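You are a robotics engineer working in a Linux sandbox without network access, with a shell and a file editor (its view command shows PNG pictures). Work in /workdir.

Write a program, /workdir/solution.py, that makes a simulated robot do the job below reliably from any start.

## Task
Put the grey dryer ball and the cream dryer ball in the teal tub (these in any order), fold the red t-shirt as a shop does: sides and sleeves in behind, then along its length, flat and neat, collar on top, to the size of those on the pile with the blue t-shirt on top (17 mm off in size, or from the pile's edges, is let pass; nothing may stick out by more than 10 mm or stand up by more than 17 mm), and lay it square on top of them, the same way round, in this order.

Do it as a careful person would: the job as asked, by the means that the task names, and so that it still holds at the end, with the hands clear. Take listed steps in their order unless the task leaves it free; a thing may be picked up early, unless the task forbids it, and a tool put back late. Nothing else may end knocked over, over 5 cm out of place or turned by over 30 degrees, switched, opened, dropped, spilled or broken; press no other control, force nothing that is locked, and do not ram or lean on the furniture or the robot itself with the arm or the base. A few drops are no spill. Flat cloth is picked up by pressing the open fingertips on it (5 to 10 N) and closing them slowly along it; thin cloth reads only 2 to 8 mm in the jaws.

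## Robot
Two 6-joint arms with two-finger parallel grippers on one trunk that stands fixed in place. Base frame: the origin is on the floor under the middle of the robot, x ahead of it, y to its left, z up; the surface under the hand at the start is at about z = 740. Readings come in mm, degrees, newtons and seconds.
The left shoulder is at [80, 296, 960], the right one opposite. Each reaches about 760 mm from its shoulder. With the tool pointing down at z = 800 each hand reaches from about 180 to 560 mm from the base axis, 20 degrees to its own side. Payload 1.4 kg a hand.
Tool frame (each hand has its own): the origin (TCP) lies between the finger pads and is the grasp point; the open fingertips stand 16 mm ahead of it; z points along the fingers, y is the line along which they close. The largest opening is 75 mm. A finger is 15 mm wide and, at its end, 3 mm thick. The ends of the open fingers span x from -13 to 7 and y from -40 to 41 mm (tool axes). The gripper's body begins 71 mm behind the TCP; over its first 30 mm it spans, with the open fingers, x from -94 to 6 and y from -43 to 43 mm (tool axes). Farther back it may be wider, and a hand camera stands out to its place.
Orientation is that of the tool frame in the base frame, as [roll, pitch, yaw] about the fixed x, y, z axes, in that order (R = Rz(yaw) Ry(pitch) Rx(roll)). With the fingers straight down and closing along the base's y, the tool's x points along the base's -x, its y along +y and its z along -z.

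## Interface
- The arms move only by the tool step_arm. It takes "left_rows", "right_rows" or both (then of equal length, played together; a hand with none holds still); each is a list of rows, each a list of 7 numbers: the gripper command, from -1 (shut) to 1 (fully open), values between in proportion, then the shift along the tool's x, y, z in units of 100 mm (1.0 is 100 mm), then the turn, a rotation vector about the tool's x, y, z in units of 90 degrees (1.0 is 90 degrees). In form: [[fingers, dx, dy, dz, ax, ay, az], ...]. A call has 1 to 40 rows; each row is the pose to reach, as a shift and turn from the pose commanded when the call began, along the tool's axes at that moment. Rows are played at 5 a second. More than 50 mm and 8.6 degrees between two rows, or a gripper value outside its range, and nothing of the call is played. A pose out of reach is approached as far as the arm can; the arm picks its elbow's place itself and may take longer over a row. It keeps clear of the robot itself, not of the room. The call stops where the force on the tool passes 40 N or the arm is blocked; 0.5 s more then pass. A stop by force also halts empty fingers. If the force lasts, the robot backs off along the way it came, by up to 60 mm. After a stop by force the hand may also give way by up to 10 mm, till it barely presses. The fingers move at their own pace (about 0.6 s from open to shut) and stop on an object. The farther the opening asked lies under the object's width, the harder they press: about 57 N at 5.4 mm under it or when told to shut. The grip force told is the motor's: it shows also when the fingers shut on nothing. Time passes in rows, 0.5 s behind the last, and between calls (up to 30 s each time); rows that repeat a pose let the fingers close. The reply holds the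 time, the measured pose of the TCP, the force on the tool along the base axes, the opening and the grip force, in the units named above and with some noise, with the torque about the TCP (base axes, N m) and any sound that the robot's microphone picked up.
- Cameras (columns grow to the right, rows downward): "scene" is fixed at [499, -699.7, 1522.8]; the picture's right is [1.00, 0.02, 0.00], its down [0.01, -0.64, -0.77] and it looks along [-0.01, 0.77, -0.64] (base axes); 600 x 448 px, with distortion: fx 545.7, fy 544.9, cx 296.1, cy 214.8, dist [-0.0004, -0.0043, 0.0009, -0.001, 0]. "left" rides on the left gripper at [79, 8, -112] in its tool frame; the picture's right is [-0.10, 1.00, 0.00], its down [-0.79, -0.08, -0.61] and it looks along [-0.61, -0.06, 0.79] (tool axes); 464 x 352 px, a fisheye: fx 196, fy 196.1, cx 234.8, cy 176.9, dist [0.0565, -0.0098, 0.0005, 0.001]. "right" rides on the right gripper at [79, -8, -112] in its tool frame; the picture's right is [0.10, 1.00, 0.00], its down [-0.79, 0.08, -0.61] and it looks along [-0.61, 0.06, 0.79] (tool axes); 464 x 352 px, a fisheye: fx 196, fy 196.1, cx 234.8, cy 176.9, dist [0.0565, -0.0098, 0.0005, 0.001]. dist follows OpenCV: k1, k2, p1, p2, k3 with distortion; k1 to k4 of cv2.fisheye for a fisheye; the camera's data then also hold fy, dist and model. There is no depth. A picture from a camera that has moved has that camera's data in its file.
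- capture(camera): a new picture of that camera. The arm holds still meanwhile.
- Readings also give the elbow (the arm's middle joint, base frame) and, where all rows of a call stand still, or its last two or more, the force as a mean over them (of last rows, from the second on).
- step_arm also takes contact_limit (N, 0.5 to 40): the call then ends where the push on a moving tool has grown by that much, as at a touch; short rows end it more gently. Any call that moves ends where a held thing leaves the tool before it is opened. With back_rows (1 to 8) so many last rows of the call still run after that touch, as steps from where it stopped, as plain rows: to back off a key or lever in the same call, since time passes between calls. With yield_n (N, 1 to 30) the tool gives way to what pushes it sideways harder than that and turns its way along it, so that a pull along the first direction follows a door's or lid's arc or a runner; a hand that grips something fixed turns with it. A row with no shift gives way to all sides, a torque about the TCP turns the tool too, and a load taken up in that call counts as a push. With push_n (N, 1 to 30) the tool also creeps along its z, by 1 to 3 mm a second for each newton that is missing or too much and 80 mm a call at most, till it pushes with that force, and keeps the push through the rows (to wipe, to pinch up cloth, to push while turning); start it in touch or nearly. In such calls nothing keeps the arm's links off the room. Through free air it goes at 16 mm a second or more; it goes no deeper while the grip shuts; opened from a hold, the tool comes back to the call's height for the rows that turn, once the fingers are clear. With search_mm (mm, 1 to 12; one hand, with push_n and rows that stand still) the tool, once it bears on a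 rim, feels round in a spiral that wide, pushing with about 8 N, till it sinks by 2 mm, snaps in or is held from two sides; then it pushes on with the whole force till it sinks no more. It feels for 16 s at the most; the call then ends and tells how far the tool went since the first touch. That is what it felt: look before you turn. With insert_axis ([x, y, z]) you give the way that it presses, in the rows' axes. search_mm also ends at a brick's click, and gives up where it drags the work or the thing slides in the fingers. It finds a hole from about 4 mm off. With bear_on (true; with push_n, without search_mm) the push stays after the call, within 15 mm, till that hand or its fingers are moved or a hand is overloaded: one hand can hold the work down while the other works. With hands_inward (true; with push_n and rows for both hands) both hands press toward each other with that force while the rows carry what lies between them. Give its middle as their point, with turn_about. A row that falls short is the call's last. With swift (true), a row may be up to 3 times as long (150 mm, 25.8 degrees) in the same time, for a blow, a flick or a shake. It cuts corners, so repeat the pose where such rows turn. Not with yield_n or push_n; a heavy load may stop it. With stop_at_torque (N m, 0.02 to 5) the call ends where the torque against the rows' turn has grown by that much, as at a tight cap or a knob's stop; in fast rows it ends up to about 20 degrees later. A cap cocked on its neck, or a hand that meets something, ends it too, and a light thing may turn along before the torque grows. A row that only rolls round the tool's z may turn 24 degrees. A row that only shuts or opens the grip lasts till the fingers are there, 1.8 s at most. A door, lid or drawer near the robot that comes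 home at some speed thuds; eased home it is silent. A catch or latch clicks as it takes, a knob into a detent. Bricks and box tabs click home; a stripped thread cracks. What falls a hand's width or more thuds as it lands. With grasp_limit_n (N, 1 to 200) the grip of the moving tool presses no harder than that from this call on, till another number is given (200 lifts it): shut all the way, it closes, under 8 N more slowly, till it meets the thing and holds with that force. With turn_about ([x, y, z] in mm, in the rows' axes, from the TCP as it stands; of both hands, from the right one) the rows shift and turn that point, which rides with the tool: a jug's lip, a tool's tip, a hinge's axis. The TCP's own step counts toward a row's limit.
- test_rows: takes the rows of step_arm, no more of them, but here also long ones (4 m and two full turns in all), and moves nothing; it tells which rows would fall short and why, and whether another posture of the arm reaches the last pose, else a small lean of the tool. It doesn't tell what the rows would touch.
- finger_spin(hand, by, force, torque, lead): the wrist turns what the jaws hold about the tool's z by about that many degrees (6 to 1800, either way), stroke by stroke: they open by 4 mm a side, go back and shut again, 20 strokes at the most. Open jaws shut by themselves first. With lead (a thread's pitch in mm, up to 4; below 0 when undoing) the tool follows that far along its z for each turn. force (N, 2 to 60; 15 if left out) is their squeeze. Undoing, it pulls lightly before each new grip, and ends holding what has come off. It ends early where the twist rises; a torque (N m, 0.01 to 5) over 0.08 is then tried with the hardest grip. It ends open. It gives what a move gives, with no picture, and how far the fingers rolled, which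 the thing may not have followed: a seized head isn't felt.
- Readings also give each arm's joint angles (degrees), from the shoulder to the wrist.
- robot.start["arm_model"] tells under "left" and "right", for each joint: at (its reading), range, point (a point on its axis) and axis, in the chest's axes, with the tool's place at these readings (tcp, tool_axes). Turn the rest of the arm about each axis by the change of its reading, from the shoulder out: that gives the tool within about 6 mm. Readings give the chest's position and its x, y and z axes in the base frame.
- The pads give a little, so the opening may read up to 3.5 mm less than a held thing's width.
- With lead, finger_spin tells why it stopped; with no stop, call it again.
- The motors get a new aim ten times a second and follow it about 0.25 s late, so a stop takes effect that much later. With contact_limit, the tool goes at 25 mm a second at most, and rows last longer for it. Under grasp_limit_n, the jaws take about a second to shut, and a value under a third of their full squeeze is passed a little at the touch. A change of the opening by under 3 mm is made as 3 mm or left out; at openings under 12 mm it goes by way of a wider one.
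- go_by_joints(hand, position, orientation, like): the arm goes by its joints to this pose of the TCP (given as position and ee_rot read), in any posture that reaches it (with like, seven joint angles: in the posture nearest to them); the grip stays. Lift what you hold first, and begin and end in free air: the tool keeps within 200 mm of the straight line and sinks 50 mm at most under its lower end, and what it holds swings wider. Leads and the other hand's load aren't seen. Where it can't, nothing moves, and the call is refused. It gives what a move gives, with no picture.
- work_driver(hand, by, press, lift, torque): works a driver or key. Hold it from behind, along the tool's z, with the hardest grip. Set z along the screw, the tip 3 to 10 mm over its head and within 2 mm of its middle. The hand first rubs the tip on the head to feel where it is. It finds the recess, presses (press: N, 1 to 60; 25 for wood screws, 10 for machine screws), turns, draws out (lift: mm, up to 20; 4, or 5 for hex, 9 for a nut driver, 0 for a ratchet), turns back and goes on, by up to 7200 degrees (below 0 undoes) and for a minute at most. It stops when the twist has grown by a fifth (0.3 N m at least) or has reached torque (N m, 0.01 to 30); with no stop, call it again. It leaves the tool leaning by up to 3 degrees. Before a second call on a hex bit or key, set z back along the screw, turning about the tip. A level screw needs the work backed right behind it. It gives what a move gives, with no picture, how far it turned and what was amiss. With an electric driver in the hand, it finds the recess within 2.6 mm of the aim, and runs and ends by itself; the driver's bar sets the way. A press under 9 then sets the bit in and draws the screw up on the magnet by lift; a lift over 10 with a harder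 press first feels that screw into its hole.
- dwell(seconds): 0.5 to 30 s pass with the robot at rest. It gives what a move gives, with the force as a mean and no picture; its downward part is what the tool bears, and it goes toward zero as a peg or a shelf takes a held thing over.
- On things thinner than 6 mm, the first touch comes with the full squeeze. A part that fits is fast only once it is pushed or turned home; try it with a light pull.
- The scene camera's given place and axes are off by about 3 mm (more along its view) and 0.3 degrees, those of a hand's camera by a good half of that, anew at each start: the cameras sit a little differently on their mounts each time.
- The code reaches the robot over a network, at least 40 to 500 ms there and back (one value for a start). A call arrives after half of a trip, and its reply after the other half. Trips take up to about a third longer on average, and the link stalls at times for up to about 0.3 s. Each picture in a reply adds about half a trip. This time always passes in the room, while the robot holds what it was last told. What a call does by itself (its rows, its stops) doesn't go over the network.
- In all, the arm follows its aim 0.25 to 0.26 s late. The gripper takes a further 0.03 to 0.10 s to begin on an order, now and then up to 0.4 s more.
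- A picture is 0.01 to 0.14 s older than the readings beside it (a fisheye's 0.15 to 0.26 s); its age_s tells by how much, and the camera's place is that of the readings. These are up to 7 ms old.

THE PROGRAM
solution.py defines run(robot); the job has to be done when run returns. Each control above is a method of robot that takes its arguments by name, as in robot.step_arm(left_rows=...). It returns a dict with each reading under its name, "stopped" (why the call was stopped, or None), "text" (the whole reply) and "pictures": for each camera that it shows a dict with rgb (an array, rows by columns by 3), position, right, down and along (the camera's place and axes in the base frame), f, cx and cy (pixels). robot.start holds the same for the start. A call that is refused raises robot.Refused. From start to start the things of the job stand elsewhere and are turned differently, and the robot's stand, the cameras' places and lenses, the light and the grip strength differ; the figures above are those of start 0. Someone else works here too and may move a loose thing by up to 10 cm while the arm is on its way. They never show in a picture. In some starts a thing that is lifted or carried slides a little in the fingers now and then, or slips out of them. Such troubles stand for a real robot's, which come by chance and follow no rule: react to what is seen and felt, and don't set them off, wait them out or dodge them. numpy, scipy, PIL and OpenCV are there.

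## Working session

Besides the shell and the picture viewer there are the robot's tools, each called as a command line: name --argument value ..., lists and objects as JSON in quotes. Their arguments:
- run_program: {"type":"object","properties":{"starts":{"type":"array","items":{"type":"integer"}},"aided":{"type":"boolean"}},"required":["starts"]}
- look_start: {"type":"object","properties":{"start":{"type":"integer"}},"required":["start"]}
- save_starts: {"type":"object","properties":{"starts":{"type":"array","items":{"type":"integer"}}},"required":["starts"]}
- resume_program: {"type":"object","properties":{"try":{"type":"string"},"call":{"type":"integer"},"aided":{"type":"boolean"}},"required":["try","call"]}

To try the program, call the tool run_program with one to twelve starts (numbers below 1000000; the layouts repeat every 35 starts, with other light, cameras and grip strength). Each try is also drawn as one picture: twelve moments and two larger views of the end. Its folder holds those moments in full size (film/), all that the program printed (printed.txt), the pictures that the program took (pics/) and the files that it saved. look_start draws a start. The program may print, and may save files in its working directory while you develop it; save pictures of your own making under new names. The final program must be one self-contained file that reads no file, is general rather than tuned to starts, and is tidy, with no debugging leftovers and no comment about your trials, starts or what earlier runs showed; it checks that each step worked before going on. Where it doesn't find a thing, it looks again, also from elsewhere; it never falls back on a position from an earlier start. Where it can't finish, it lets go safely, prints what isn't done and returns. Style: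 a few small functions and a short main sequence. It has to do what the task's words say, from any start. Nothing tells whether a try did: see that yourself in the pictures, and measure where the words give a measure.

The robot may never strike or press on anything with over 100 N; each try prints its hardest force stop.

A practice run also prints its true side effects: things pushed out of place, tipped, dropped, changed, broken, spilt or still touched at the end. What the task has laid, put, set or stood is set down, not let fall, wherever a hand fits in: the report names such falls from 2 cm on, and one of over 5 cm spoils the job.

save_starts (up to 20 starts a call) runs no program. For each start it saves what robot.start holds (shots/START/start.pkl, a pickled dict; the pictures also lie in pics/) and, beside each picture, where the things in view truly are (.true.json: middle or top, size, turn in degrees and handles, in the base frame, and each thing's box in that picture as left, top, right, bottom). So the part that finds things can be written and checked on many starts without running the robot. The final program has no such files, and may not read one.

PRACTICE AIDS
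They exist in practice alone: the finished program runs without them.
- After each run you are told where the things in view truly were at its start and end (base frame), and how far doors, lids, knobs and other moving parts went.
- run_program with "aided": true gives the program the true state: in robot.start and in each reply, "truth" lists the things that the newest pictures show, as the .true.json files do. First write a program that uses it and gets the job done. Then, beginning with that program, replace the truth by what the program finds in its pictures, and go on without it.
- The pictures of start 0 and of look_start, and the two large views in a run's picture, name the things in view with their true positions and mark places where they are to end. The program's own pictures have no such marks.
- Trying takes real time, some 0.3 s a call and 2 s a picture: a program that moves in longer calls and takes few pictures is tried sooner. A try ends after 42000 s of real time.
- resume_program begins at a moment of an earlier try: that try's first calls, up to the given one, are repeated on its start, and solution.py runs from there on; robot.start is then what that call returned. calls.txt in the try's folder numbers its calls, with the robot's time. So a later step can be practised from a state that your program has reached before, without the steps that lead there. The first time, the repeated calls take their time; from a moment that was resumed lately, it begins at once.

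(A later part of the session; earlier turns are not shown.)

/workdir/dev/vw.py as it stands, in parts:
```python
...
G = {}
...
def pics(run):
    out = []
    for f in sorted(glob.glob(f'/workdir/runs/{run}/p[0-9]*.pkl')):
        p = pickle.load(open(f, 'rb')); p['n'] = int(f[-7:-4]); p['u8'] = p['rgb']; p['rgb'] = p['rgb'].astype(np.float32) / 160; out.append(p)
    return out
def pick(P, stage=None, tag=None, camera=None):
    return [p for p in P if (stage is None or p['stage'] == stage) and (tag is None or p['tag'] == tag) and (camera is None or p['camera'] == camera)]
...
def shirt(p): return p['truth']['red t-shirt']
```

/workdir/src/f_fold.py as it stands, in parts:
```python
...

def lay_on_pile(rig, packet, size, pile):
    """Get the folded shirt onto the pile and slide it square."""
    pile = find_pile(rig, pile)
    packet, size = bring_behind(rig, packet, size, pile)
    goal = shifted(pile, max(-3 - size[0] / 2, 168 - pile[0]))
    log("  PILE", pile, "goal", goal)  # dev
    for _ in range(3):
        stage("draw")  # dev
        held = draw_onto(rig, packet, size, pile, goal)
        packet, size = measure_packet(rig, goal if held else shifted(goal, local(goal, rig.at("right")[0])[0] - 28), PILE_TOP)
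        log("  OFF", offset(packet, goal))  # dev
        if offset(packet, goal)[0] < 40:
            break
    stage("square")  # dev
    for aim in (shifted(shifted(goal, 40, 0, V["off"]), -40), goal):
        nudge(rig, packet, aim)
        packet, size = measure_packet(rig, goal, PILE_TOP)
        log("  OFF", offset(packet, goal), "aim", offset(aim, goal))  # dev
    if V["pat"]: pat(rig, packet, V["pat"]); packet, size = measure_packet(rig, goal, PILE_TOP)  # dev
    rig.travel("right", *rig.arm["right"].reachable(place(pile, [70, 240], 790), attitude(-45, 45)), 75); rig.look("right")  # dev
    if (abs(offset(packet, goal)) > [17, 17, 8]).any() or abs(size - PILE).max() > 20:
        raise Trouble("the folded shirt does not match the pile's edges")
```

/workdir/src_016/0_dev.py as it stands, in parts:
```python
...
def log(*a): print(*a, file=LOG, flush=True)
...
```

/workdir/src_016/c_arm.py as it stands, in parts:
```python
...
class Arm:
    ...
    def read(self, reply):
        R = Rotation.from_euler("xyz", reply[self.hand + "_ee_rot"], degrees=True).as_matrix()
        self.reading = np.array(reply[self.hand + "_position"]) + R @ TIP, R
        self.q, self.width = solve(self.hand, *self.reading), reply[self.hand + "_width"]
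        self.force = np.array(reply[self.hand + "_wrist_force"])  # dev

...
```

View /workdir/v/a.png

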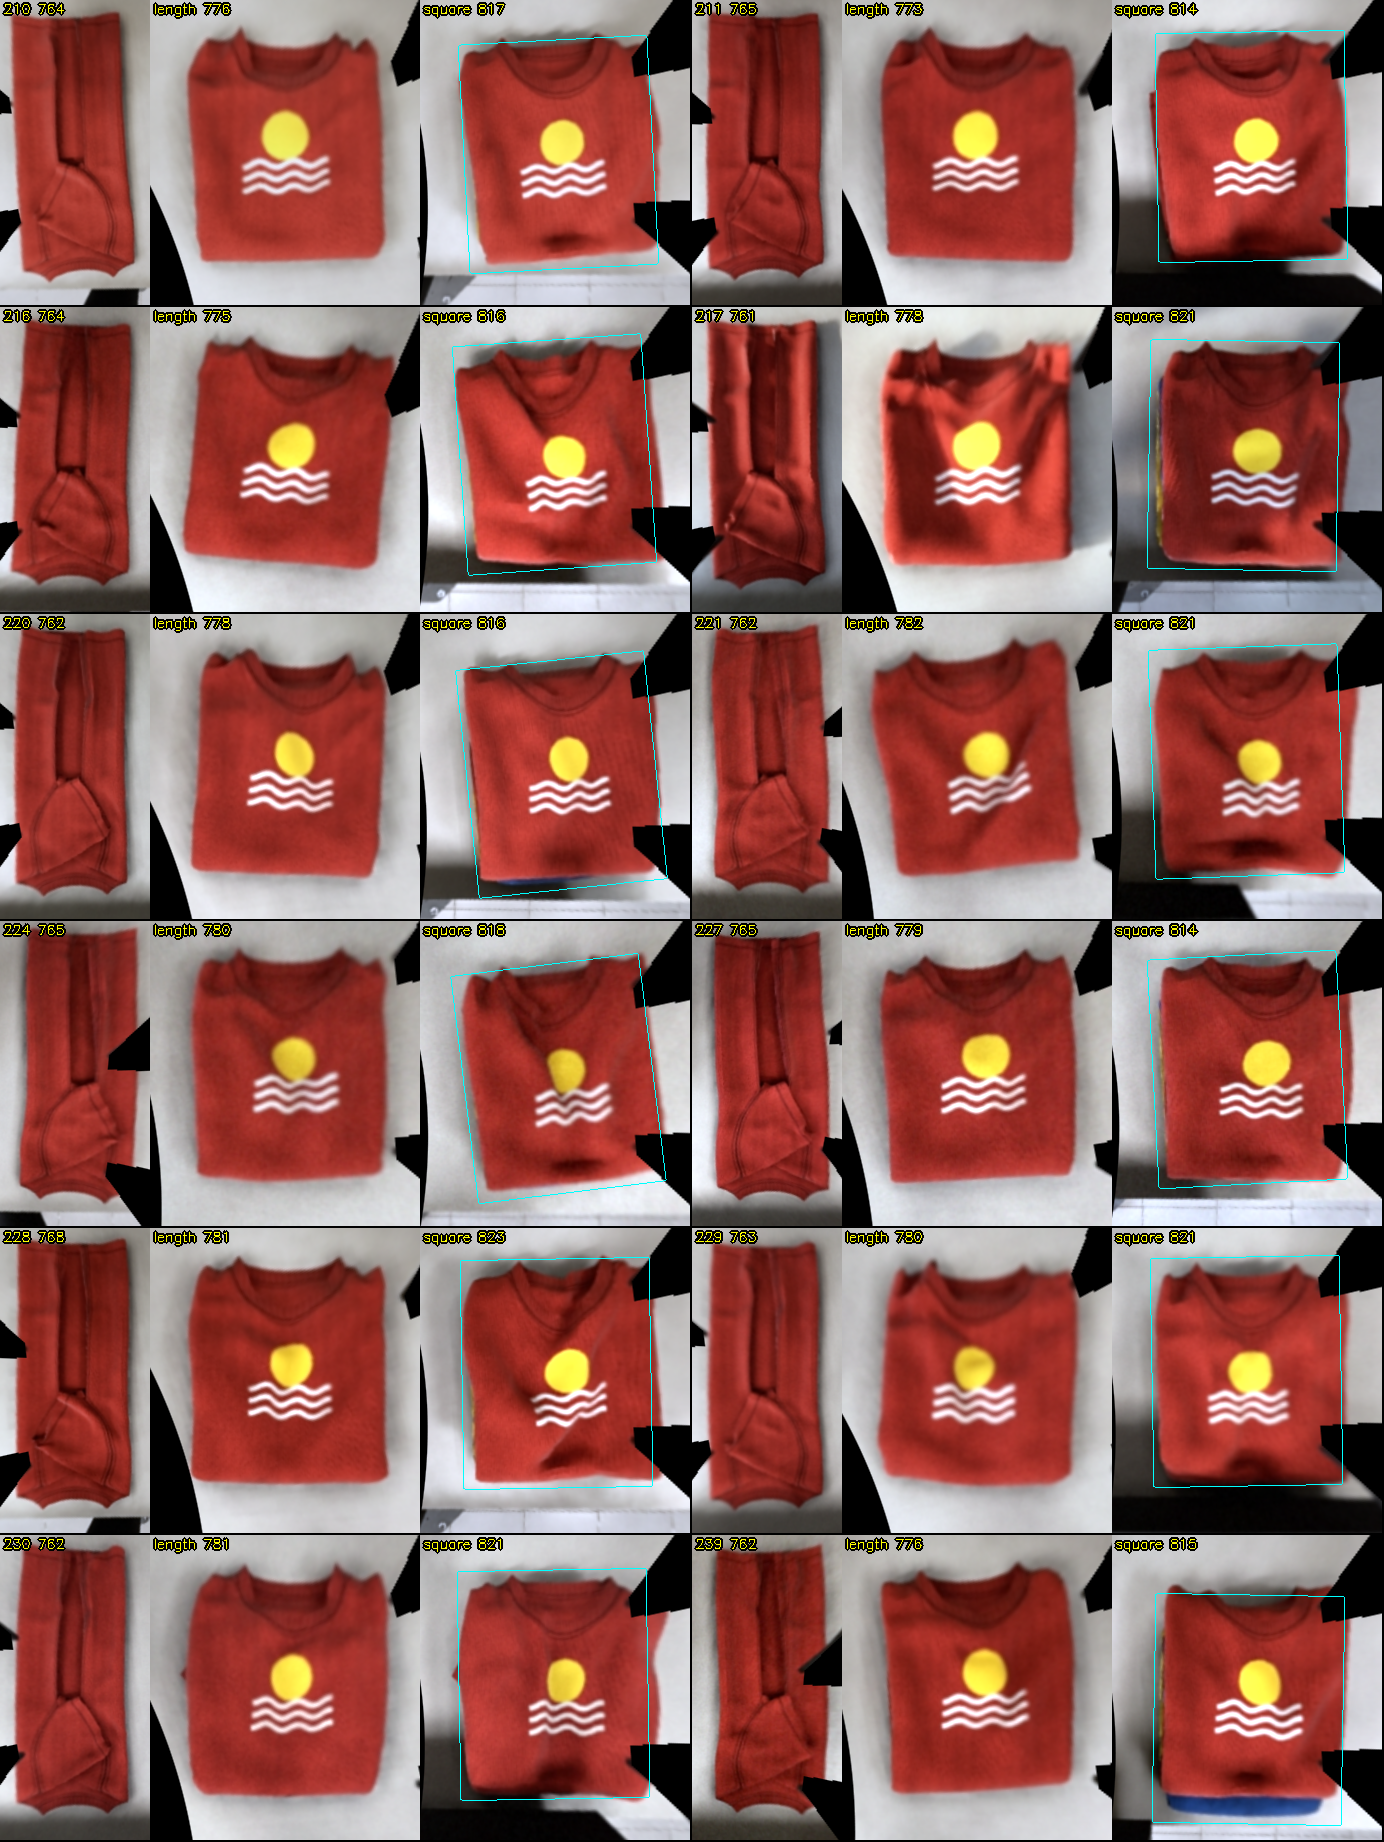

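```bash
cd /workdir && cat > tmp/m6.py <<'EOF'
import sys, re, ast, numpy as np
sys.path.insert(0,'/workdir/dev')
from vw import *
np.set_printoptions(precision=0, suppress=True, linewidth=220)
run = sys.argv[1]
for s in sys.argv[2].split(','):
    P = pics(f'{run}_start{s}'); print(s, re.search(r'^V \d+ (\{[^}]*\})', open(f'runs/{run}_start{s}/log.txt').read(), re.M).group(1))
    for p in P:
        if p['stage'] in ('length','behind','draw','square','end') and p['tag'] in ('report','measure_packet'):
            t = shirt(p); b = p['truth']['folded blue t-shirt']; c = np.array(t['corners']); o = np.array(t['own_corners'])
            print('  ', p['stage'].ljust(7), p['tag'][:4], 'top', t['top_z'], 'ctr', np.array(t['centre']), 'hem', o[:2].mean(0), 'neck', np.array(t['neck']), 'blue', b['centre'][:2], b['yaw'], 'corners', c[:, :2].ravel())
EOF
python tmp/m6.py 016 210,211,216,217,220,221,224,227,228,229,230,239
```

```text
210 {'watch': True, 'press': 3}
   length  repo top 764.0 ctr [460.   3. 746.] hem [672.   8. 752.] neck [272.  -8. 742.] blue [383.0, -317.0] -87.0 corners [271. -65. 683. -76. 679.  96. 300.  74.]
   length  repo top 856.0 ctr [369.   8. 771.] hem [581.  20. 752.] neck [206.  -4. 847.] blue [383.0, -317.0] -87.0 corners [214. -77. 597. -63. 585. 108. 227.  92.]
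   length  repo top 875.0 ctr [408.  10. 767.] hem [581.  20. 752.] neck [372.   6. 862.] blue [383.0, -317.0] -87.0 corners [323. -86. 597. -63. 585. 108. 319.  96.]
   length  repo top 875.0 ctr [470.  13. 769.] hem [581.  20. 752.] neck [527.  12. 859.] blue [383.0, -317.0] -87.0 corners [380. -82. 597. -65. 585. 108. 373.  94.]
   length  repo top 814.0 ctr [515.  16. 756.] hem [589.  18. 752.] neck [621.  16. 798.] blue [383.0, -317.0] -87.0 corners [416. -78. 605. -77. 616.  94. 411.  99.]
   length  meas top 776.0 ctr [533.  17. 753.] hem [605.  18. 750.] neck [651.  16. 742.] blue [383.0, -317.0] -87.0 corners [433. -76. 646. -64. 639. 101. 430. 101.]
   behind  meas top 775.0 ctr [ 644. -289.  753.] hem [ 714. -284.  750.] neck [ 759. -283.  742.] blue [383.0, -317.0] -87.0 corners [ 549. -387.  762. -365.  742. -197.  536. -212.]
   draw    meas top 816.0 ctr [ 378. -314.  794.] hem [ 455. -307.  790.] neck [ 494. -311.  781.] blue [378.0, -317.0] -87.0 corners [ 282. -407.  488. -406.  481. -220.  270. -240.]
   square  meas top 818.0 ctr [ 379. -314.  794.] hem [ 455. -306.  790.] neck [ 495. -309.  781.] blue [378.0, -317.0] -87.0 corners [ 282. -408.  493. -403.  481. -219.  270. -240.]
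   square  meas top 817.0 ctr [ 379. -314.  793.] hem [ 455. -306.  790.] neck [ 495. -309.  780.] blue [378.0, -317.0] -87.0 corners [ 282. -408.  493. -403.  481. -219.  270. -240.]
   end     repo top 817.0 ctr [ 379. -314.  793.] hem [ 455. -306.  790.] neck [ 495. -309.  780.] blue [378.0, -317.0] -87.0 corners [ 282. -408.  493. -403.  481. -219.  270. -240.]
211 {'press': 6, 'off': -5, 'pat': [(35, -25), (35, 25), (110, 0)]}
   length  meas top 773.0 ctr [534.  11. 752.] hem [608.   8. 749.] neck [652.  12. 742.] blue [288.0, -333.0] -89.0 corners [429. -79. 646. -75. 643.  91. 435.  98.]
   behind  meas top 773.0 ctr [ 543. -321.  752.] hem [ 617. -320.  749.] neck [ 661. -313.  742.] blue [288.0, -333.0] -89.0 corners [ 443. -415.  660. -401.  647. -233.  440. -238.]
   draw    meas top 816.0 ctr [ 280. -324.  793.] hem [ 354. -317.  790.] neck [ 397. -308.  783.] blue [288.0, -333.0] -89.0 corners [ 184. -418.  400. -402.  376. -220.  176. -249.]
   square  meas top 816.0 ctr [ 282. -328.  793.] hem [ 355. -318.  790.] neck [ 398. -325.  783.] blue [288.0, -333.0] -89.0 corners [ 184. -419.  397. -414.  386. -237.  178. -248.]
   square  meas top 816.0 ctr [ 282. -328.  793.] hem [ 355. -318.  790.] neck [ 398. -325.  783.] blue [288.0, -333.0] -89.0 corners [ 184. -419.  397. -414.  386. -237.  178. -248.]
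   square  repo top 814.0 ctr [ 281. -329.  793.] hem [ 354. -319.  790.] neck [ 398. -325.  783.] blue [288.0, -333.0] -89.0 corners [ 183. -420.  397. -414.  386. -237.  178. -248.]
   square  repo top 814.0 ctr [ 281. -329.  793.] hem [ 354. -319.  790.] neck [ 398. -325.  783.] blue [288.0, -333.0] -89.0 corners [ 183. -420.  397. -414.  386. -237.  178. -248.]
   square  repo top 814.0 ctr [ 281. -329.  793.] hem [ 354. -319.  790.] neck [ 398. -325.  783.] blue [288.0, -333.0] -89.0 corners [ 183. -420.  397. -414.  386. -237.  178. -247.]
   square  meas top 814.0 ctr [ 281. -329.  793.] hem [ 354. -319.  790.] neck [ 398. -325.  783.] blue [288.0, -333.0] -89.0 corners [ 183. -420.  397. -414.  386. -237.  178. -247.]
   end     repo top 814.0 ctr [ 281. -329.  793.] hem [ 354. -319.  790.] neck [ 398. -325.  783.] blue [288.0, -333.0] -89.0 corners [ 183. -420.  397. -414.  386. -237.  178. -247.]
216 {'gain': 2.5, 'press_yaw': -90, 'spots': (60, 130)}
   length  meas top 775.0 ctr [530.   6. 753.] hem [608.   3. 752.] neck [642. -10. 742.] blue [336.0, -343.0] -86.0 corners [627. -95. 644.  83. 440. 109. 426. -75.]
   behind  meas top 775.0 ctr [ 589. -317.  753.] hem [ 667. -304.  752.] neck [ 702. -312.  742.] blue [336.0, -343.0] -86.0 corners [ 501. -416.  704. -398.  687. -220.  481. -232.]
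   draw    meas top 817.0 ctr [ 330. -349.  794.] hem [ 414. -344.  791.] neck [ 442. -357.  783.] blue [336.0, -343.0] -86.0 corners [ 231. -434.  432. -447.  435. -258.  231. -262.]
   square  meas top 817.0 ctr [ 329. -344.  794.] hem [ 410. -332.  790.] neck [ 437. -335.  791.] blue [336.0, -343.0] -86.0 corners [ 237. -437.  440. -421.  421. -241.  230. -263.]
   square  meas top 816.0 ctr [ 330. -344.  794.] hem [ 410. -332.  790.] neck [ 437. -336.  790.] blue [336.0, -343.0] -86.0 corners [ 237. -437.  440. -421.  421. -240.  230. -263.]
   end     repo top 816.0 ctr [ 330. -344.  794.] hem [ 410. -332.  790.] neck [ 437. -336.  790.] blue [336.0, -343.0] -86.0 corners [ 237. -437.  440. -421.  421. -240.  230. -263.]
217 {'cap': 135, 'sum': 400, 'watch': True, 'gain': 2.5, 'off': -5}
   length  repo top 763.0 ctr [444.  19. 747.] hem [655.  20. 752.] neck [255.  13. 742.] blue [334.0, -280.0] -91.0 corners [254. -43. 665. -64. 665. 107. 291.  92.]
   length  repo top 860.0 ctr [363.  32. 769.] hem [576.  35. 751.] neck [204.  23. 852.] blue [334.0, -280.0] -91.0 corners [227. -69. 586. -48. 584. 122. 189.  78.]
   length  repo top 897.0 ctr [404.  31. 774.] hem [576.  34. 750.] neck [366.  26. 886.] blue [334.0, -280.0] -91.0 corners [319. -56. 586. -49. 584. 122. 319. 118.]
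   length  repo top 875.0 ctr [464.  32. 770.] hem [576.  34. 750.] neck [523.  29. 857.] blue [334.0, -280.0] -91.0 corners [375. -48. 586. -51. 584. 122. 380. 124.]
   length  repo top 803.0 ctr [504.  32. 757.] hem [584.  32. 750.] neck [612.  28. 789.] blue [334.0, -280.0] -91.0 corners [410. -58. 590. -61. 592. 122. 406. 118.]
   length  meas top 778.0 ctr [523.  30. 754.] hem [601.  32. 749.] neck [636.  27. 742.] blue [334.0, -280.0] -91.0 corners [431. -62. 630. -52. 627. 110. 422. 113.]
   behind  meas top 779.0 ctr [ 595. -272.  754.] hem [ 674. -268.  749.] neck [ 708. -275.  742.] blue [334.0, -280.0] -91.0 corners [ 503. -362.  702. -357.  698. -192.  495. -188.]
   draw    meas top 822.0 ctr [ 325. -285.  795.] hem [ 408. -284.  792.] neck [ 440. -295.  783.] blue [332.0, -280.0] -91.0 corners [ 426. -387.  436. -206.  231. -202.  226. -368.]
   square  meas top 822.0 ctr [ 326. -285.  795.] hem [ 408. -284.  792.] neck [ 440. -295.  783.] blue [332.0, -280.0] -91.0 corners [ 427. -389.  437. -207.  231. -202.  226. -368.]
   square  meas top 821.0 ctr [ 327. -284.  795.] hem [ 408. -282.  792.] neck [ 442. -291.  783.] blue [332.0, -280.0] -91.0 corners [ 431. -386.  436. -205.  231. -202.  228. -370.]
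   end     repo top 821.0 ctr [ 327. -284.  795.] hem [ 408. -282.  792.] neck [ 442. -291.  783.] blue [332.0, -280.0] -91.0 corners [ 431. -386.  436. -205.  231. -202.  228. -370.]
220 {'cap': 135, 'sum': 400, 'fall': 1.2, 'press': 6, 'gain': 2.5, 'pat': [(35, -25), (35, 25), (110, 0)]}
   length  meas top 778.0 ctr [518.  20. 754.] hem [590.  18. 749.] neck [632.   8. 742.] blue [335.0, -366.0] -86.0 corners [624. -75. 634.  96. 424. 115. 412. -61.]
   behind  meas top 778.0 ctr [ 592. -331.  753.] hem [ 663. -322.  749.] neck [ 706. -326.  742.] blue [335.0, -366.0] -86.0 corners [ 499. -427.  711. -409.  693. -237.  485. -252.]
   draw    meas top 823.0 ctr [ 335. -362.  794.] hem [ 410. -356.  790.] neck [ 449. -370.  776.] blue [329.0, -367.0] -84.0 corners [ 238. -447.  444. -454.  441. -268.  232. -283.]
   square  meas top 822.0 ctr [ 336. -361.  794.] hem [ 410. -356.  791.] neck [ 448. -366.  774.] blue [329.0, -367.0] -84.0 corners [ 239. -448.  448. -451.  439. -266.  232. -283.]
   square  meas top 822.0 ctr [ 336. -361.  794.] hem [ 410. -356.  790.] neck [ 448. -366.  773.] blue [329.0, -367.0] -84.0 corners [ 240. -448.  449. -450.  439. -265.  232. -283.]
   square  repo top 817.0 ctr [ 336. -362.  793.] hem [ 410. -356.  790.] neck [ 448. -366.  773.] blue [329.0, -367.0] -84.0 corners [ 245. -456.  449. -451.  439. -265.  231. -283.]
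   square  repo top 816.0 ctr [ 336. -362.  793.] hem [ 410. -356.  790.] neck [ 448. -366.  773.] blue [329.0, -367.0] -84.0 corners [ 244. -455.  449. -450.  439. -264.  229. -283.]
   square  repo top 816.0 ctr [ 336. -361.  793.] hem [ 410. -355.  790.] neck [ 448. -366.  773.] blue [329.0, -367.0] -84.0 corners [ 245. -456.  449. -450.  439. -264.  229. -283.]
   square  meas top 816.0 ctr [ 336. -361.  793.] hem [ 410. -355.  790.] neck [ 448. -366.  773.] blue [329.0, -367.0] -84.0 corners [ 245. -456.  449. -450.  439. -264.  229. -283.]
   end     repo top 816.0 ctr [ 336. -361.  793.] hem [ 410. -355.  790.] neck [ 448. -366.  773.] blue [329.0, -367.0] -84.0 corners [ 245. -456.  449. -450.  439. -264.  229. -283.]
221 {'cap': 135, 'sum': 400, 'fall': 1.0, 'land': 38, 'press': 3, 'off': -5, 'gain': 2.5}
   length  meas top 782.0 ctr [509.  -9. 754.] hem [588.  -8. 750.] neck [625.   0. 742.] blue [280.0, -444.0] -88.0 corners [ 419. -107.  634.  -82.  603.   91.  408.   67.]
   behind  meas top 781.0 ctr [ 531. -421.  754.] hem [ 610. -424.  750.] neck [ 647. -420.  742.] blue [280.0, -444.0] -88.0 corners [ 434. -511.  651. -502.  631. -328.  437. -338.]
   draw    meas top 821.0 ctr [ 274. -446.  794.] hem [ 356. -450.  790.] neck [ 391. -455.  783.] blue [280.0, -444.0] -88.0 corners [ 382. -545.  381. -356.  183. -363.  171. -524.]
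   square  meas top 821.0 ctr [ 274. -446.  794.] hem [ 356. -450.  790.] neck [ 391. -455.  783.] blue [280.0, -444.0] -88.0 corners [ 381. -545.  381. -356.  184. -363.  171. -524.]
   square  meas top 821.0 ctr [ 274. -445.  794.] hem [ 356. -450.  790.] neck [ 390. -449.  783.] blue [280.0, -444.0] -88.0 corners [ 384. -541.  380. -355.  183. -363.  171. -524.]
   end     repo top 821.0 ctr [ 274. -445.  794.] hem [ 356. -450.  790.] neck [ 390. -449.  783.] blue [280.0, -444.0] -88.0 corners [ 384. -541.  380. -355.  183. -363.  171. -524.]
224 {'cap': 160, 'sum': 405, 'fall': 1.0, 'watch': True, 'press': 6, 'press_yaw': -90, 'spots': (60, 130)}
   length  repo top 765.0 ctr [465. -46. 746.] hem [680. -50. 751.] neck [272. -39. 742.] blue [391.0, -489.0] -83.0 corners [ 260.  -95.  689. -132.  691.   36.  273.   13.]
   length  repo top 860.0 ctr [361. -47. 772.] hem [572. -52. 751.] neck [201. -45. 853.] blue [391.0, -489.0] -83.0 corners [ 214. -130.  582. -133.  583.   35.  190.   11.]
   length  repo top 924.0 ctr [414. -45. 785.] hem [572. -52. 750.] neck [354. -48. 911.] blue [391.0, -489.0] -83.0 corners [ 332. -136.  582. -133.  583.   35.  337.   40.]
   length  repo top 909.0 ctr [470. -49. 779.] hem [572. -51. 750.] neck [507. -51. 897.] blue [391.0, -489.0] -83.0 corners [ 378. -131.  581. -134.  584.   35.  387.   43.]
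   length  repo top 820.0 ctr [505. -51. 758.] hem [580. -51. 750.] neck [605. -53. 806.] blue [391.0, -489.0] -83.0 corners [ 602. -136.  597.   33.  413.   40.  410. -135.]
   length  meas top 780.0 ctr [523. -53. 755.] hem [596. -50. 749.] neck [644. -56. 742.] blue [391.0, -489.0] -83.0 corners [ 427. -140.  638. -140.  636.   29.  430.   37.]
   behind  meas top 779.0 ctr [ 649. -439.  754.] hem [ 722. -424.  749.] neck [ 769. -424.  742.] blue [391.0, -489.0] -83.0 corners [ 567. -536.  774. -509.  748. -341.  546. -364.]
   draw    meas top 818.0 ctr [ 393. -487.  795.] hem [ 471. -473.  790.] neck [ 508. -479.  777.] blue [388.0, -489.0] -83.0 corners [ 308. -580.  512. -564.  491. -395.  288. -412.]
   square  meas top 818.0 ctr [ 392. -486.  795.] hem [ 470. -472.  791.] neck [ 507. -476.  777.] blue [388.0, -489.0] -83.0 corners [ 307. -580.  513. -561.  490. -395.  287. -412.]
   square  meas top 818.0 ctr [ 392. -486.  795.] hem [ 470. -472.  791.] neck [ 507. -476.  777.] blue [388.0, -489.0] -83.0 corners [ 307. -580.  513. -560.  490. -395.  287. -412.]
   end     repo top 818.0 ctr [ 392. -486.  795.] hem [ 470. -472.  791.] neck [ 507. -476.  777.] blue [388.0, -489.0] -83.0 corners [ 307. -580.  513. -560.  490. -395.  287. -412.]
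227 {'cap': 160, 'sum': 405, 'fall': 1.3, 'off': -5, 'pat': [(35, -25), (35, 25), (110, 0)]}
   length  meas top 779.0 ctr [514.  -6. 755.] hem [584.   0. 751.] neck [629.  -7. 742.] blue [336.0, -433.0] -87.0 corners [414. -97. 631. -92. 619.  82. 409.  81.]
   behind  meas top 774.0 ctr [ 593. -410.  754.] hem [ 665. -400.  752.] neck [ 709. -409.  742.] blue [336.0, -433.0] -87.0 corners [ 496. -502.  713. -494.  696. -319.  487. -326.]
   draw    meas top 815.0 ctr [ 331. -433.  795.] hem [ 406. -428.  792.] neck [ 448. -444.  783.] blue [335.0, -433.0] -87.0 corners [ 227. -512.  438. -530.  441. -342.  230. -347.]
   square  meas top 815.0 ctr [ 332. -433.  794.] hem [ 407. -428.  792.] neck [ 446. -447.  783.] blue [336.0, -433.0] -88.0 corners [ 438. -532.  443. -346.  231. -346.  226. -512.]
   square  meas top 815.0 ctr [ 332. -433.  794.] hem [ 408. -427.  792.] neck [ 448. -442.  783.] blue [336.0, -433.0] -87.0 corners [ 227. -512.  441. -528.  442. -343.  230. -346.]
   square  repo top 815.0 ctr [ 332. -433.  794.] hem [ 407. -428.  792.] neck [ 447. -444.  783.] blue [336.0, -433.0] -87.0 corners [ 232. -519.  439. -531.  441. -344.  229. -347.]
   square  repo top 814.0 ctr [ 331. -433.  793.] hem [ 406. -427.  792.] neck [ 447. -444.  783.] blue [336.0, -433.0] -87.0 corners [ 231. -519.  438. -531.  441. -343.  228. -347.]
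   square  repo top 814.0 ctr [ 331. -433.  793.] hem [ 406. -428.  792.] neck [ 446. -444.  783.] blue [336.0, -433.0] -87.0 corners [ 231. -519.  438. -531.  441. -343.  228. -347.]
   square  meas top 814.0 ctr [ 331. -433.  793.] hem [ 406. -428.  792.] neck [ 446. -444.  783.] blue [336.0, -433.0] -87.0 corners [ 231. -519.  438. -531.  441. -343.  228. -347.]
   end     repo top 814.0 ctr [ 331. -433.  793.] hem [ 406. -428.  792.] neck [ 446. -444.  783.] blue [336.0, -433.0] -87.0 corners [ 231. -519.  438. -531.  441. -343.  228. -347.]
228 {'cap': 160, 'sum': 405, 'fall': 1.0, 'land': 38, 'spots': (110,), 'gain': 2.5}
   length  meas top 781.0 ctr [514.  17. 755.] hem [590.  14. 748.] neck [635.  13. 742.] blue [396.0, -331.0] -89.0 corners [420. -76. 629. -74. 626. 102. 423. 111.]
   behind  meas top 779.0 ctr [ 651. -318.  754.] hem [ 728. -316.  748.] neck [ 771. -318.  742.] blue [396.0, -331.0] -89.0 corners [ 561. -415.  769. -404.  759. -229.  557. -228.]
   draw    meas top 822.0 ctr [ 386. -333.  795.] hem [ 468. -336.  791.] neck [ 502. -348.  783.] blue [396.0, -331.0] -89.0 corners [ 487. -438.  500. -251.  298. -241.  281. -414.]
   square  meas top 824.0 ctr [ 388. -330.  795.] hem [ 470. -330.  791.] neck [ 496. -338.  783.] blue [396.0, -331.0] -89.0 corners [ 294. -420.  503. -420.  488. -240.  293. -244.]
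   square  meas top 823.0 ctr [ 388. -330.  795.] hem [ 470. -330.  791.] neck [ 496. -338.  783.] blue [396.0, -331.0] -89.0 corners [ 294. -420.  503. -420.  488. -239.  293. -244.]
   end     repo top 823.0 ctr [ 388. -330.  795.] hem [ 470. -330.  791.] neck [ 496. -338.  783.] blue [396.0, -331.0] -89.0 corners [ 294. -420.  503. -420.  488. -239.  293. -244.]
229 {'cap': 190, 'sum': 405, 'fall': 1.0, 'watch': True, 'spots': (110,), 'gain': 4, 'off': -5, 'press': 6}
   length  repo top 763.0 ctr [439.  17. 746.] hem [650.  17. 750.] neck [250.  16. 742.] blue [288.0, -283.0] -89.0 corners [243. -37. 661. -67. 662.  99. 251.  62.]
   length  repo top 862.0 ctr [360.  20. 772.] hem [571.  17. 750.] neck [200.  26. 852.] blue [288.0, -283.0] -89.0 corners [220. -72. 581. -67. 583.  99. 192.  82.]
   length  repo top 938.0 ctr [409.  20. 789.] hem [571.  17. 750.] neck [354.  25. 923.] blue [288.0, -283.0] -89.0 corners [581. -67. 583.  99. 346. 112. 330. -67.]
   length  repo top 905.0 ctr [464.  19. 778.] hem [571.  17. 750.] neck [507.  24. 888.] blue [288.0, -283.0] -89.0 corners [371. -71. 581. -67. 583.  99. 383. 111.]
   length  repo top 804.0 ctr [492.  19. 758.] hem [572.  16. 750.] neck [597.  24. 784.] blue [288.0, -283.0] -89.0 corners [402. -70. 581. -67. 585.  98. 397. 105.]
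   length  meas top 780.0 ctr [507.  22. 755.] hem [584.  15. 750.] neck [619.  23. 742.] blue [288.0, -283.0] -89.0 corners [614. -68. 616. 101. 414. 112. 412. -62.]
   behind  meas top 780.0 ctr [ 539. -269.  754.] hem [ 616. -269.  749.] neck [ 653. -259.  742.] blue [288.0, -283.0] -89.0 corners [ 450. -360.  653. -351.  640. -180.  440. -186.]
   draw    meas top 821.0 ctr [ 279. -283.  795.] hem [ 358. -284.  792.] neck [ 397. -279.  783.] blue [288.0, -283.0] -89.0 corners [ 190. -369.  389. -375.  387. -197.  182. -205.]
   square  meas top 821.0 ctr [ 277. -284.  795.] hem [ 358. -286.  792.] neck [ 392. -285.  783.] blue [288.0, -283.0] -89.0 corners [ 184. -366.  379. -380.  386. -198.  182. -205.]
   square  meas top 821.0 ctr [ 278. -284.  795.] hem [ 358. -285.  792.] neck [ 392. -284.  783.] blue [288.0, -283.0] -89.0 corners [ 189. -369.  382. -380.  386. -198.  182. -205.]
   square  repo top 821.0 ctr [ 278. -284.  795.] hem [ 358. -285.  792.] neck [ 392. -284.  783.] blue [288.0, -283.0] -89.0 corners [ 189. -369.  382. -380.  386. -198.  182. -205.]
230 {'cap': 190, 'sum': 405, 'fall': 1.3, 'press': 8}
   length  meas top 781.0 ctr [516.  19. 755.] hem [591.  25. 752.] neck [633.  11. 742.] blue [284.0, -393.0] -90.0 corners [415. -66. 623. -67. 624. 101. 413. 100.]
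   behind  meas top 780.0 ctr [ 538. -381.  754.] hem [ 613. -372.  752.] neck [ 654. -385.  742.] blue [284.0, -393.0] -90.0 corners [ 440. -469.  649. -467.  641. -293.  433. -304.]
   draw    meas top 819.0 ctr [ 282. -399.  794.] hem [ 361. -398.  792.] neck [ 398. -419.  782.] blue [284.0, -393.0] -90.0 corners [ 371. -516.  395. -322.  194. -307.  174. -468.]
   square  meas top 821.0 ctr [ 280. -393.  794.] hem [ 358. -388.  792.] neck [ 398. -401.  783.] blue [284.0, -392.0] -89.0 corners [ 374. -514.  385. -304.  187. -306.  177. -469.]
   square  meas top 821.0 ctr [ 280. -394.  794.] hem [ 358. -388.  793.] neck [ 398. -402.  783.] blue [284.0, -392.0] -89.0 corners [ 374. -514.  386. -305.  187. -307.  178. -469.]
   end     repo top 821.0 ctr [ 280. -394.  794.] hem [ 358. -388.  793.] neck [ 398. -402.  783.] blue [284.0, -392.0] -89.0 corners [ 374. -514.  386. -305.  187. -307.  178. -469.]
239 {'cap': 190, 'sum': 405, 'fall': 0.9, 'land': 38, 'off': -5, 'press': 2}
   length  meas top 776.0 ctr [517. -46. 754.] hem [595. -39. 750.] neck [631. -40. 742.] blue [287.0, -531.0] -90.0 corners [ 422. -136.  635. -126.  619.   49.  415.   39.]
   behind  meas top 776.0 ctr [ 536. -518.  753.] hem [ 614. -514.  750.] neck [ 650. -517.  742.] blue [287.0, -531.0] -90.0 corners [ 436. -604.  651. -604.  641. -427.  438. -429.]
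   draw    meas top 815.0 ctr [ 291. -530.  794.] hem [ 371. -528.  792.] neck [ 391. -535.  765.] blue [269.0, -531.0] -91.0 corners [ 190. -605.  402. -623.  400. -445.  193. -443.]
   square  meas top 815.0 ctr [ 291. -530.  794.] hem [ 371. -530.  792.] neck [ 390. -539.  765.] blue [269.0, -531.0] -91.0 corners [ 189. -604.  399. -627.  401. -448.  194. -442.]
   square  meas top 815.0 ctr [ 290. -530.  794.] hem [ 370. -530.  792.] neck [ 390. -539.  765.] blue [269.0, -531.0] -91.0 corners [ 189. -604.  399. -627.  400. -448.  193. -442.]
   square  repo top 815.0 ctr [ 290. -530.  794.] hem [ 370. -530.  792.] neck [ 390. -539.  765.] blue [269.0, -531.0] -91.0 corners [ 189. -604.  399. -627.  400. -448.  193. -442.]
```

```bash
cd /workdir && for s in 210 211 216 217 220 221 224 227 228 229 230 239; do echo $s; sed -n '/== draw/,/== square/p' runs/016_start$s/log.txt | grep -E "pinch/play|held|carry|local" | cut -c1-150; done; ls runs/016_start239/film; for d in runs/016_*; do grep -E "pinch/play.* w [0-9]\.[0-9]$" $d/log.txt | awk '{printf "%s%s ", $3, $NF}'; echo; done
```

```text
210
  local right [1.3 0.8 0. ] 254 tilt [0. 0. 0.] True
[423.7|3469] pinch/play r at [ 550.6 -303.   740.7] err [-3.2 -1.  -0.3] rot [-0.4  0.6  0.1] F [-7.   1.   7.2] w 36.2
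[426.1|3590] pinch/play r at [ 575.2 -302.2  742.7] err [ 6.7 -0.9  1.7] rot [-0.  -1.6 -0.1] F [-6.7 -0.1  5.7] w 3.5
  held {'right': array([26.8,  2.8])}
[429.9|3757] carry/play r at [ 295.1 -325.2  803.9] err [-3.4  1.7 -0.1] rot [0.1 0.8 0.2] F [ 3.2  1.3 -0.5] w 3.4
211
  local right [-0.1  0.8  0. ] 262 tilt [0. 0. 0.] True
[377.6|3215] pinch/play r at [ 448.  -327.4  741.9] err [-1.8  0.3  0.9] rot [-0.3  0.3  0.4] F [ 0.5 -1.6  8.8] w 35.7
[379.2|3286] pinch/play r at [ 470.6 -326.8  743.2] err [ 4.7 -0.3  2.2] rot [ 0.2 -1.1 -0.3] F [-5.4  0.7  6.2] w 3.4
  held {'right': array([28.2,  3.9])}
[382.8|3447] carry/play r at [ 196.5 -334.4  804.5] err [-1.4  2.7  0.5] rot [ 0.6  0.3 -0. ] F [2.8 0.4 0.2] w 3.4
216
  local right [-3.5  0.7  0. ] 248 tilt [0. 0. 0.] True
[408.3|3197] pinch/play r at [ 496.  -333.6  744.1] err [-2.1 -0.9  3.1] rot [-0.5  0.4  0.3] F [-0.8 -0.7  9.9] w 35.7
[410.1|3277] pinch/play r at [ 516.5 -332.4  745.6] err [ 2.6 -0.4  4.6] rot [ 0.1 -1.   0.3] F [-5.4 -0.1  7.4] w 3.7
  held {'right': array([27.8,  2.8])}
[413.7|3427] carry/play r at [ 248.6 -353.9  804.5] err [-3.8  1.   0.5] rot [0.2 0.8 0.5] F [ 0.8 -0.1  2.7] w 3.7
217
  local right [-2.1  2.8  0. ] 246 tilt [0. 0. 0.] True
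[378.5|3109] pinch/play r at [ 503.6 -275.5  744.2] err [-0.8 -2.2  3.2] rot [-0.3  0.1 -0.1] F [ 0.5 -1.5  9.7] w 35.6
[380.1|3177] pinch/play r at [ 528.3 -276.   745.2] err [ 6.7 -0.7  4.2] rot [ 0.  -1.6 -0.2] F [-6.7  0.3  6.7] w 5.9
  held {'right': array([29.2,  1.3])}
[383.8|3322] carry/play r at [ 243.8 -285.6  804.1] err [-5.9 -0.3  0.1] rot [0.1 0.8 0.2] F [ 0.6  1.4 -0.6] w 5.6
220
  local right [-3.8  1.   0. ] 248 tilt [0. 0. 0.] True
[385.1|3174] pinch/play r at [ 493.8 -348.   742.4] err [-0.7 -1.2  1.4] rot [-0.4  0.1  0. ] F [-1.5 -0.2  7.2] w 36.0
[386.7|3238] pinch/play r at [ 515.9 -347.7  744.1] err [ 4.2 -1.5  3.1] rot [ 0.  -1.3 -0.2] F [-5.7  0.8  6.8] w 3.5
  held {'right': array([29.2,  2.4])}
[390.1|3412] carry/play r at [ 247.7 -373.4  804.9] err [-1.6  2.2  0.9] rot [0.1 0.4 0.1] F [1.2 0.5 1.8] w 3.4
221
  local right [1.7 1.3 0. ] 246 tilt [0. 0. 0.] True
[380.7|3231] pinch/play r at [ 439.9 -432.4  739.9] err [-0.6 -0.9 -1.1] rot [-0.4  0.4  0.1] F [-3.6  1.6  8.4] w 36.0
[382.3|3304] pinch/play r at [ 461.7 -433.2  742.1] err [ 3.9 -1.8  1.1] rot [-0.3 -1.1 -0. ] F [-5.3  1.   6.1] w 4.3
  held {'right': array([29.4,  2.6])}
[385.8|3470] carry/play r at [ 195.8 -449.   804.1] err [-1.1  1.1  0.1] rot [0.6 0.1 0.4] F [-2.3  1.7  1.9] w 4.0
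224
  local right [-1.7  1.9  0. ] 244 tilt [0. 0. 0.] True
[388.3|3252] pinch/play r at [ 555.8 -458.2  743. ] err [-1.9 -0.7  2. ] rot [-0.2  0.5  0.1] F [ 5.9 -2.8  7.8] w 35.9
[389.9|3318] pinch/play r at [ 576.  -455.4  741.3] err [ 2.5 -0.1  0.3] rot [-0.  -0.7 -0.3] F [-8.9  2.1  6. ] w 8.1
  held {'right': array([28. ,  3.2])}
[393.7|3474] carry/play r at [ 304.6 -503.   803.3] err [-1.2  1.3 -0.7] rot [0.2 0.2 0.2] F [0.7 0.8 0.9] w 3.6
227
  local right [-2.   0.8  0. ] 274 tilt [0. 0. 0.] True
[439.9|3267] pinch/play r at [ 497.2 -421.1  740. ] err [-3.4 -0.4 -1. ] rot [-0.5  0.5  0.1] F [-0.2  0.5  7.9] w 35.8
[441.8|3345] pinch/play r at [ 519.  -421.   741.8] err [ 3.8 -1.1  0.8] rot [-0.1 -1.5 -0.2] F [-5.6  0.3  6. ] w 4.1
  held {'right': array([26.6,  3.3])}
[445.5|3522] carry/play r at [ 246.8 -440.4  803.7] err [-3.1  1.4 -0.3] rot [0.2 0.6 0.1] F [1.9 0.6 2.2] w 3.8
228
  local right [1.6 1.  0. ] 234 tilt [0. 0. 0.] True
[401.1|3368] pinch/play r at [ 564.8 -327.9  741.3] err [-1.9 -1.2  0.3] rot [-0.3  0.2  0.1] F [-2.6  1.7  7.8] w 36.2
[402.9|3444] pinch/play r at [ 586.3 -327.2  742.8] err [ 3.5 -0.   1.8] rot [ 0.2 -1.2  0. ] F [-7.7  0.5  6.6] w 5.4
  held {'right': array([28.1,  2.4])}
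[406.6|3636] carry/play r at [ 310.5 -336.5  804. ] err [-5.   2.2  0. ] rot [0.1 1.  0.2] F [2.2 1.6 1.2] w 4.9
229
  local right [-3.6  3.4  0. ] 232 tilt [0. 0. 0.] True
[378.1|3346] pinch/play r at [ 442.5 -274.3  740.8] err [-3.1 -1.5 -0.2] rot [-0.3  0.5  0.1] F [-1.9 -0.6  7.4] w 36.0
[379.7|3411] pinch/play r at [ 464.6 -275.1  742.5] err [ 4.1 -1.8  1.5] rot [-0.2 -0.9 -0.3] F [-4.4 -1.1  5.2] w 3.9
  held {'right': array([26.8,  2.2])}
[383.1|3596] carry/play r at [ 198.3 -286.   805.2] err [-2.6  1.3  1.2] rot [0.3 0.7 0.1] F [0.4 0.7 0.9] w 3.6
230
  local right [-3.2  2.8  0. ] 224 tilt [0. 0. 0.] True
[425.6|3228] pinch/play r at [ 439.3 -389.9  743.4] err [-0.8 -2.2  2.4] rot [-0.7  0.2  0.2] F [ 0.5 -1.5  7.1] w 35.8
[427.4|3298] pinch/play r at [ 462.9 -390.6  744.8] err [ 5.7 -1.3  3.8] rot [ 0.4 -0.9 -0.4] F [-5.6  0.3  5.6] w 3.5
  held {'right': array([29.1,  1.3])}
[430.9|3446] carry/play r at [ 195.8 -397.3  805.5] err [-1.2  0.6  1.5] rot [ 0.3  0.2 -0.3] F [1.3 1.2 1.1] w 3.5
239
  local right [-2.7  2.6  0. ] 272 tilt [0. 0. 0.] True
[397.9|3190] pinch/play r at [ 434.2 -527.   743.6] err [-3.5 -2.7  2.6] rot [-0.8  0.4  0.1] F [-2.9  1.8  7.9] w 36.2
[399.6|3258] pinch/play r at [ 452.6 -525.6  745.2] err [0.4 1.2 4.2] rot [ 0.2 -0.5 -0.1] F [-5.4  2.4  6.5] w 3.5
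  held {'right': array([26.4,  0.9])}
[403.1|3415] carry/play r at [ 198.6 -532.1  805.3] err [1.6 0.8 1.3] rot [ 0.1 -0.2 -0.1] F [ 1.7 -0.4  1. ] w 3.5
00_0s.png
01_18s.png
02_42s.png
03_69s.png
04_87s.png
05_109s.png
06_148s.png
07_191s.png
08_243s.png
09_315s.png
10_394s.png
11_445s.png
r1.9 l2.2 l2.2 r2.2 l2.8 r2.8 r3.5 
r2.1 l2.2 l1.9 r2.2 l3.0 r2.7 r3.4 
r2.0 l2.0 l2.0 r2.7 l2.4 r2.4 r3.7 
r2.2 l2.2 l2.0 r2.0 l4.3 r4.3 r5.9 
l2.2 r2.1 r2.1 l2.2 l2.9 r2.7 r3.5 
l2.2 r2.2 r1.9 l2.2 l1.9 r2.8 r4.3 
l1.8 r2.1 r2.1 l2.1 l2.9 r2.3 r8.1 
l2.2 r2.4 r1.9 l1.9 l2.6 r2.9 r4.1 
r2.0 l2.0 l1.9 r2.0 l2.7 r2.7 r5.4 
r2.0 l2.2 l2.0 r2.1 l3.1 r2.9 r3.9 
l2.0 r2.0 r2.0 l2.5 l2.8 r3.0 r3.5 
l1.9 r2.2 r1.9 l2.2 l2.7 r2.4 r3.5 
```

View /workdir/runs/016_start239/film.png

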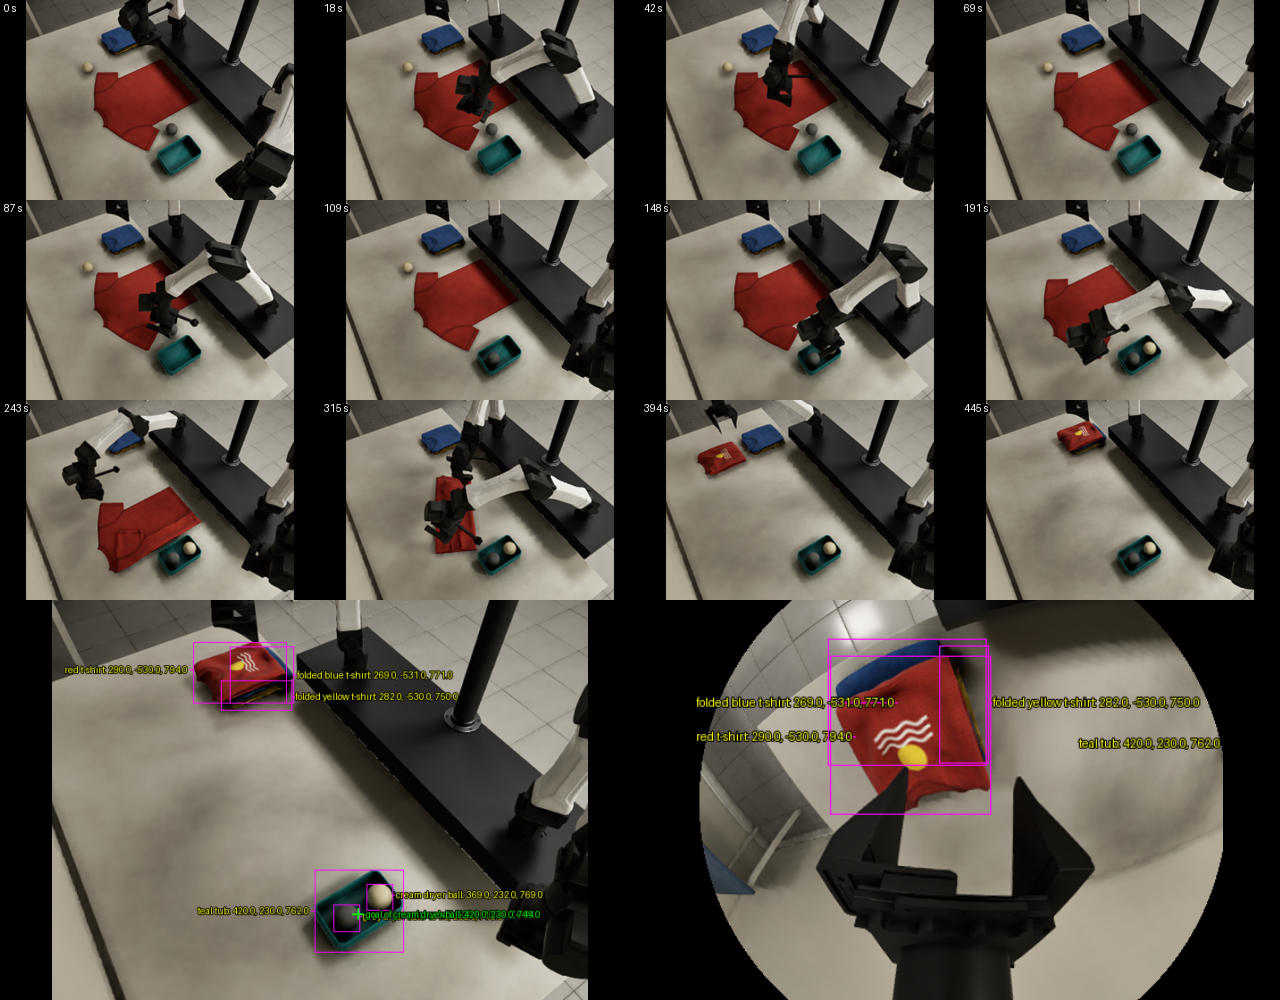

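```bash
cd /workdir && cat > tmp/m7.py <<'EOF'
import sys, re, glob, numpy as np
sys.path.insert(0,'/workdir/dev')
from vw import *
np.set_printoptions(precision=1, suppress=True, linewidth=220)
def vec(s): return np.array([float(v) for v in s.split()])
for d in sorted(glob.glob('runs/01[456]_*')):
    L = open(d+'/log.txt').read()
    if '== draw' not in L: continue
    P = pics(d[5:]); D = L[L.index('== draw'):]
    pile = [vec(m) for m in re.findall(r'shape blue \[([^\]]*)\]', L)][-1]
    at = vec(re.search(r'pinch/play r at \[([^\]]*)\]', D).group(1))
    p = pick(P, 'draw', 'pinch')[0]; R = G['chain']('right', p['q'])[1]
    lean = np.degrees(np.arccos(-R[2,2]))
    u = G['local'](pile, at)[0] - 18 - 114.5
    t0 = p['truth'].get('folded blue t-shirt'); t1 = P[-1]['truth'].get('folded blue t-shirt')
    last = [q for q in P if q['camera']=='right' and q['stage'] in ('draw','square','end') and q['tag'] not in ('pinch','lay_on_pile','run')][-1]
    e = G['border'](last, 'blue', pile, 200, 778)
    near = np.percentile(G['local'](pile, e)[:,0], 3) if len(e) else np.nan
    print(d, 'gap', round(u,1), 'lean', round(lean), 'gap-lean', round(u - 40*np.tan(np.radians(lean)),1), 'moved', None if not t0 else np.array(t1['centre'][:2]) - t0['centre'][:2], 'blue near edge', round(near,1))
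EOF
python tmp/m7.py
```

```text
runs/014_start140 gap 37.4 lean 2 gap-lean 36.2 moved [0. 0.] blue near edge nan
runs/014_start141 gap 26.0 lean 6 gap-lean 21.6 moved [0. 0.] blue near edge nan
runs/014_start146 gap 27.3 lean 9 gap-lean 20.7 moved [0. 0.] blue near edge nan
runs/014_start147 gap 32.3 lean 3 gap-lean 30.1 moved [0. 0.] blue near edge -36.2
runs/014_start154 gap 83.3 lean 26 gap-lean 63.6 moved [-33.  -2.] blue near edge -145.6
runs/014_start157 gap 27.4 lean 4 gap-lean 24.5 moved [0. 0.] blue near edge -9.5
runs/014_start160 gap 27.6 lean 6 gap-lean 23.7 moved [-10.   0.] blue near edge nan
runs/014_start162 gap 7.0 lean 14 gap-lean -2.6 moved [-1.  0.] blue near edge nan
runs/014_start167 gap 26.9 lean 7 gap-lean 21.8 moved [0. 0.] blue near edge nan
runs/014_start169 gap 17.8 lean 11 gap-lean 10.0 moved [-4.  0.] blue near edge nan
runs/014_start173 gap 30.0 lean 6 gap-lean 25.7 moved [0. 0.] blue near edge nan
runs/014_start174 gap 26.7 lean 11 gap-lean 19.2 moved [0. 0.] blue near edge nan
runs/015_start177 gap 29.8 lean 6 gap-lean 25.7 moved None blue near edge nan
runs/015_start179 gap 32.2 lean 1 gap-lean 31.8 moved None blue near edge nan
runs/015_start180 gap 14.8 lean 11 gap-lean 6.9 moved None blue near edge nan
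runs/015_start183 gap 24.6 lean 6 gap-lean 20.8 moved None blue near edge nan
runs/015_start184 gap 32.4 lean 3 gap-lean 29.9 moved None blue near edge nan
runs/015_start187 gap 50.3 lean 4 gap-lean 47.7 moved None blue near edge nan
runs/015_start188 gap 28.1 lean 6 gap-lean 23.6 moved None blue near edge -120.9
runs/015_start190 gap 34.4 lean 10 gap-lean 27.2 moved None blue near edge nan
runs/015_start191 gap 25.7 lean 5 gap-lean 22.3 moved None blue near edge nan
runs/015_start196 gap 30.0 lean 6 gap-lean 26.0 moved None blue near edge nan
runs/015_start201 gap 32.0 lean 7 gap-lean 27.3 moved None blue near edge nan
runs/016_start210 gap 32.2 lean 2 gap-lean 30.8 moved [-5.  0.] blue near edge nan
runs/016_start211 gap 29.2 lean 6 gap-lean 24.8 moved [0. 0.] blue near edge nan
runs/016_start216 gap 25.0 lean 9 gap-lean 18.4 moved [0. 0.] blue near edge nan
runs/016_start217 gap 36.1 lean 3 gap-lean 34.1 moved [-2.  0.] blue near edge nan
runs/016_start220 gap 28.6 lean 6 gap-lean 24.4 moved [-6. -1.] blue near edge nan
runs/016_start221 gap 29.7 lean 5 gap-lean 26.2 moved [0. 0.] blue near edge nan
runs/016_start224 gap 35.1 lean 12 gap-lean 26.9 moved [-3.  0.] blue near edge nan
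runs/016_start227 gap 27.7 lean 4 gap-lean 24.6 moved [0. 0.] blue near edge nan
runs/016_start228 gap 32.2 lean 6 gap-lean 27.9 moved [0. 0.] blue near edge nan
runs/016_start229 gap 22.4 lean 5 gap-lean 18.7 moved [0. 0.] blue near edge nan
runs/016_start230 gap 24.6 lean 6 gap-lean 20.5 moved [0. 1.] blue near edge nan
runs/016_start239 gap 17.7 lean 11 gap-lean 9.8 moved [-18.   0.] blue near edge -131.5
```

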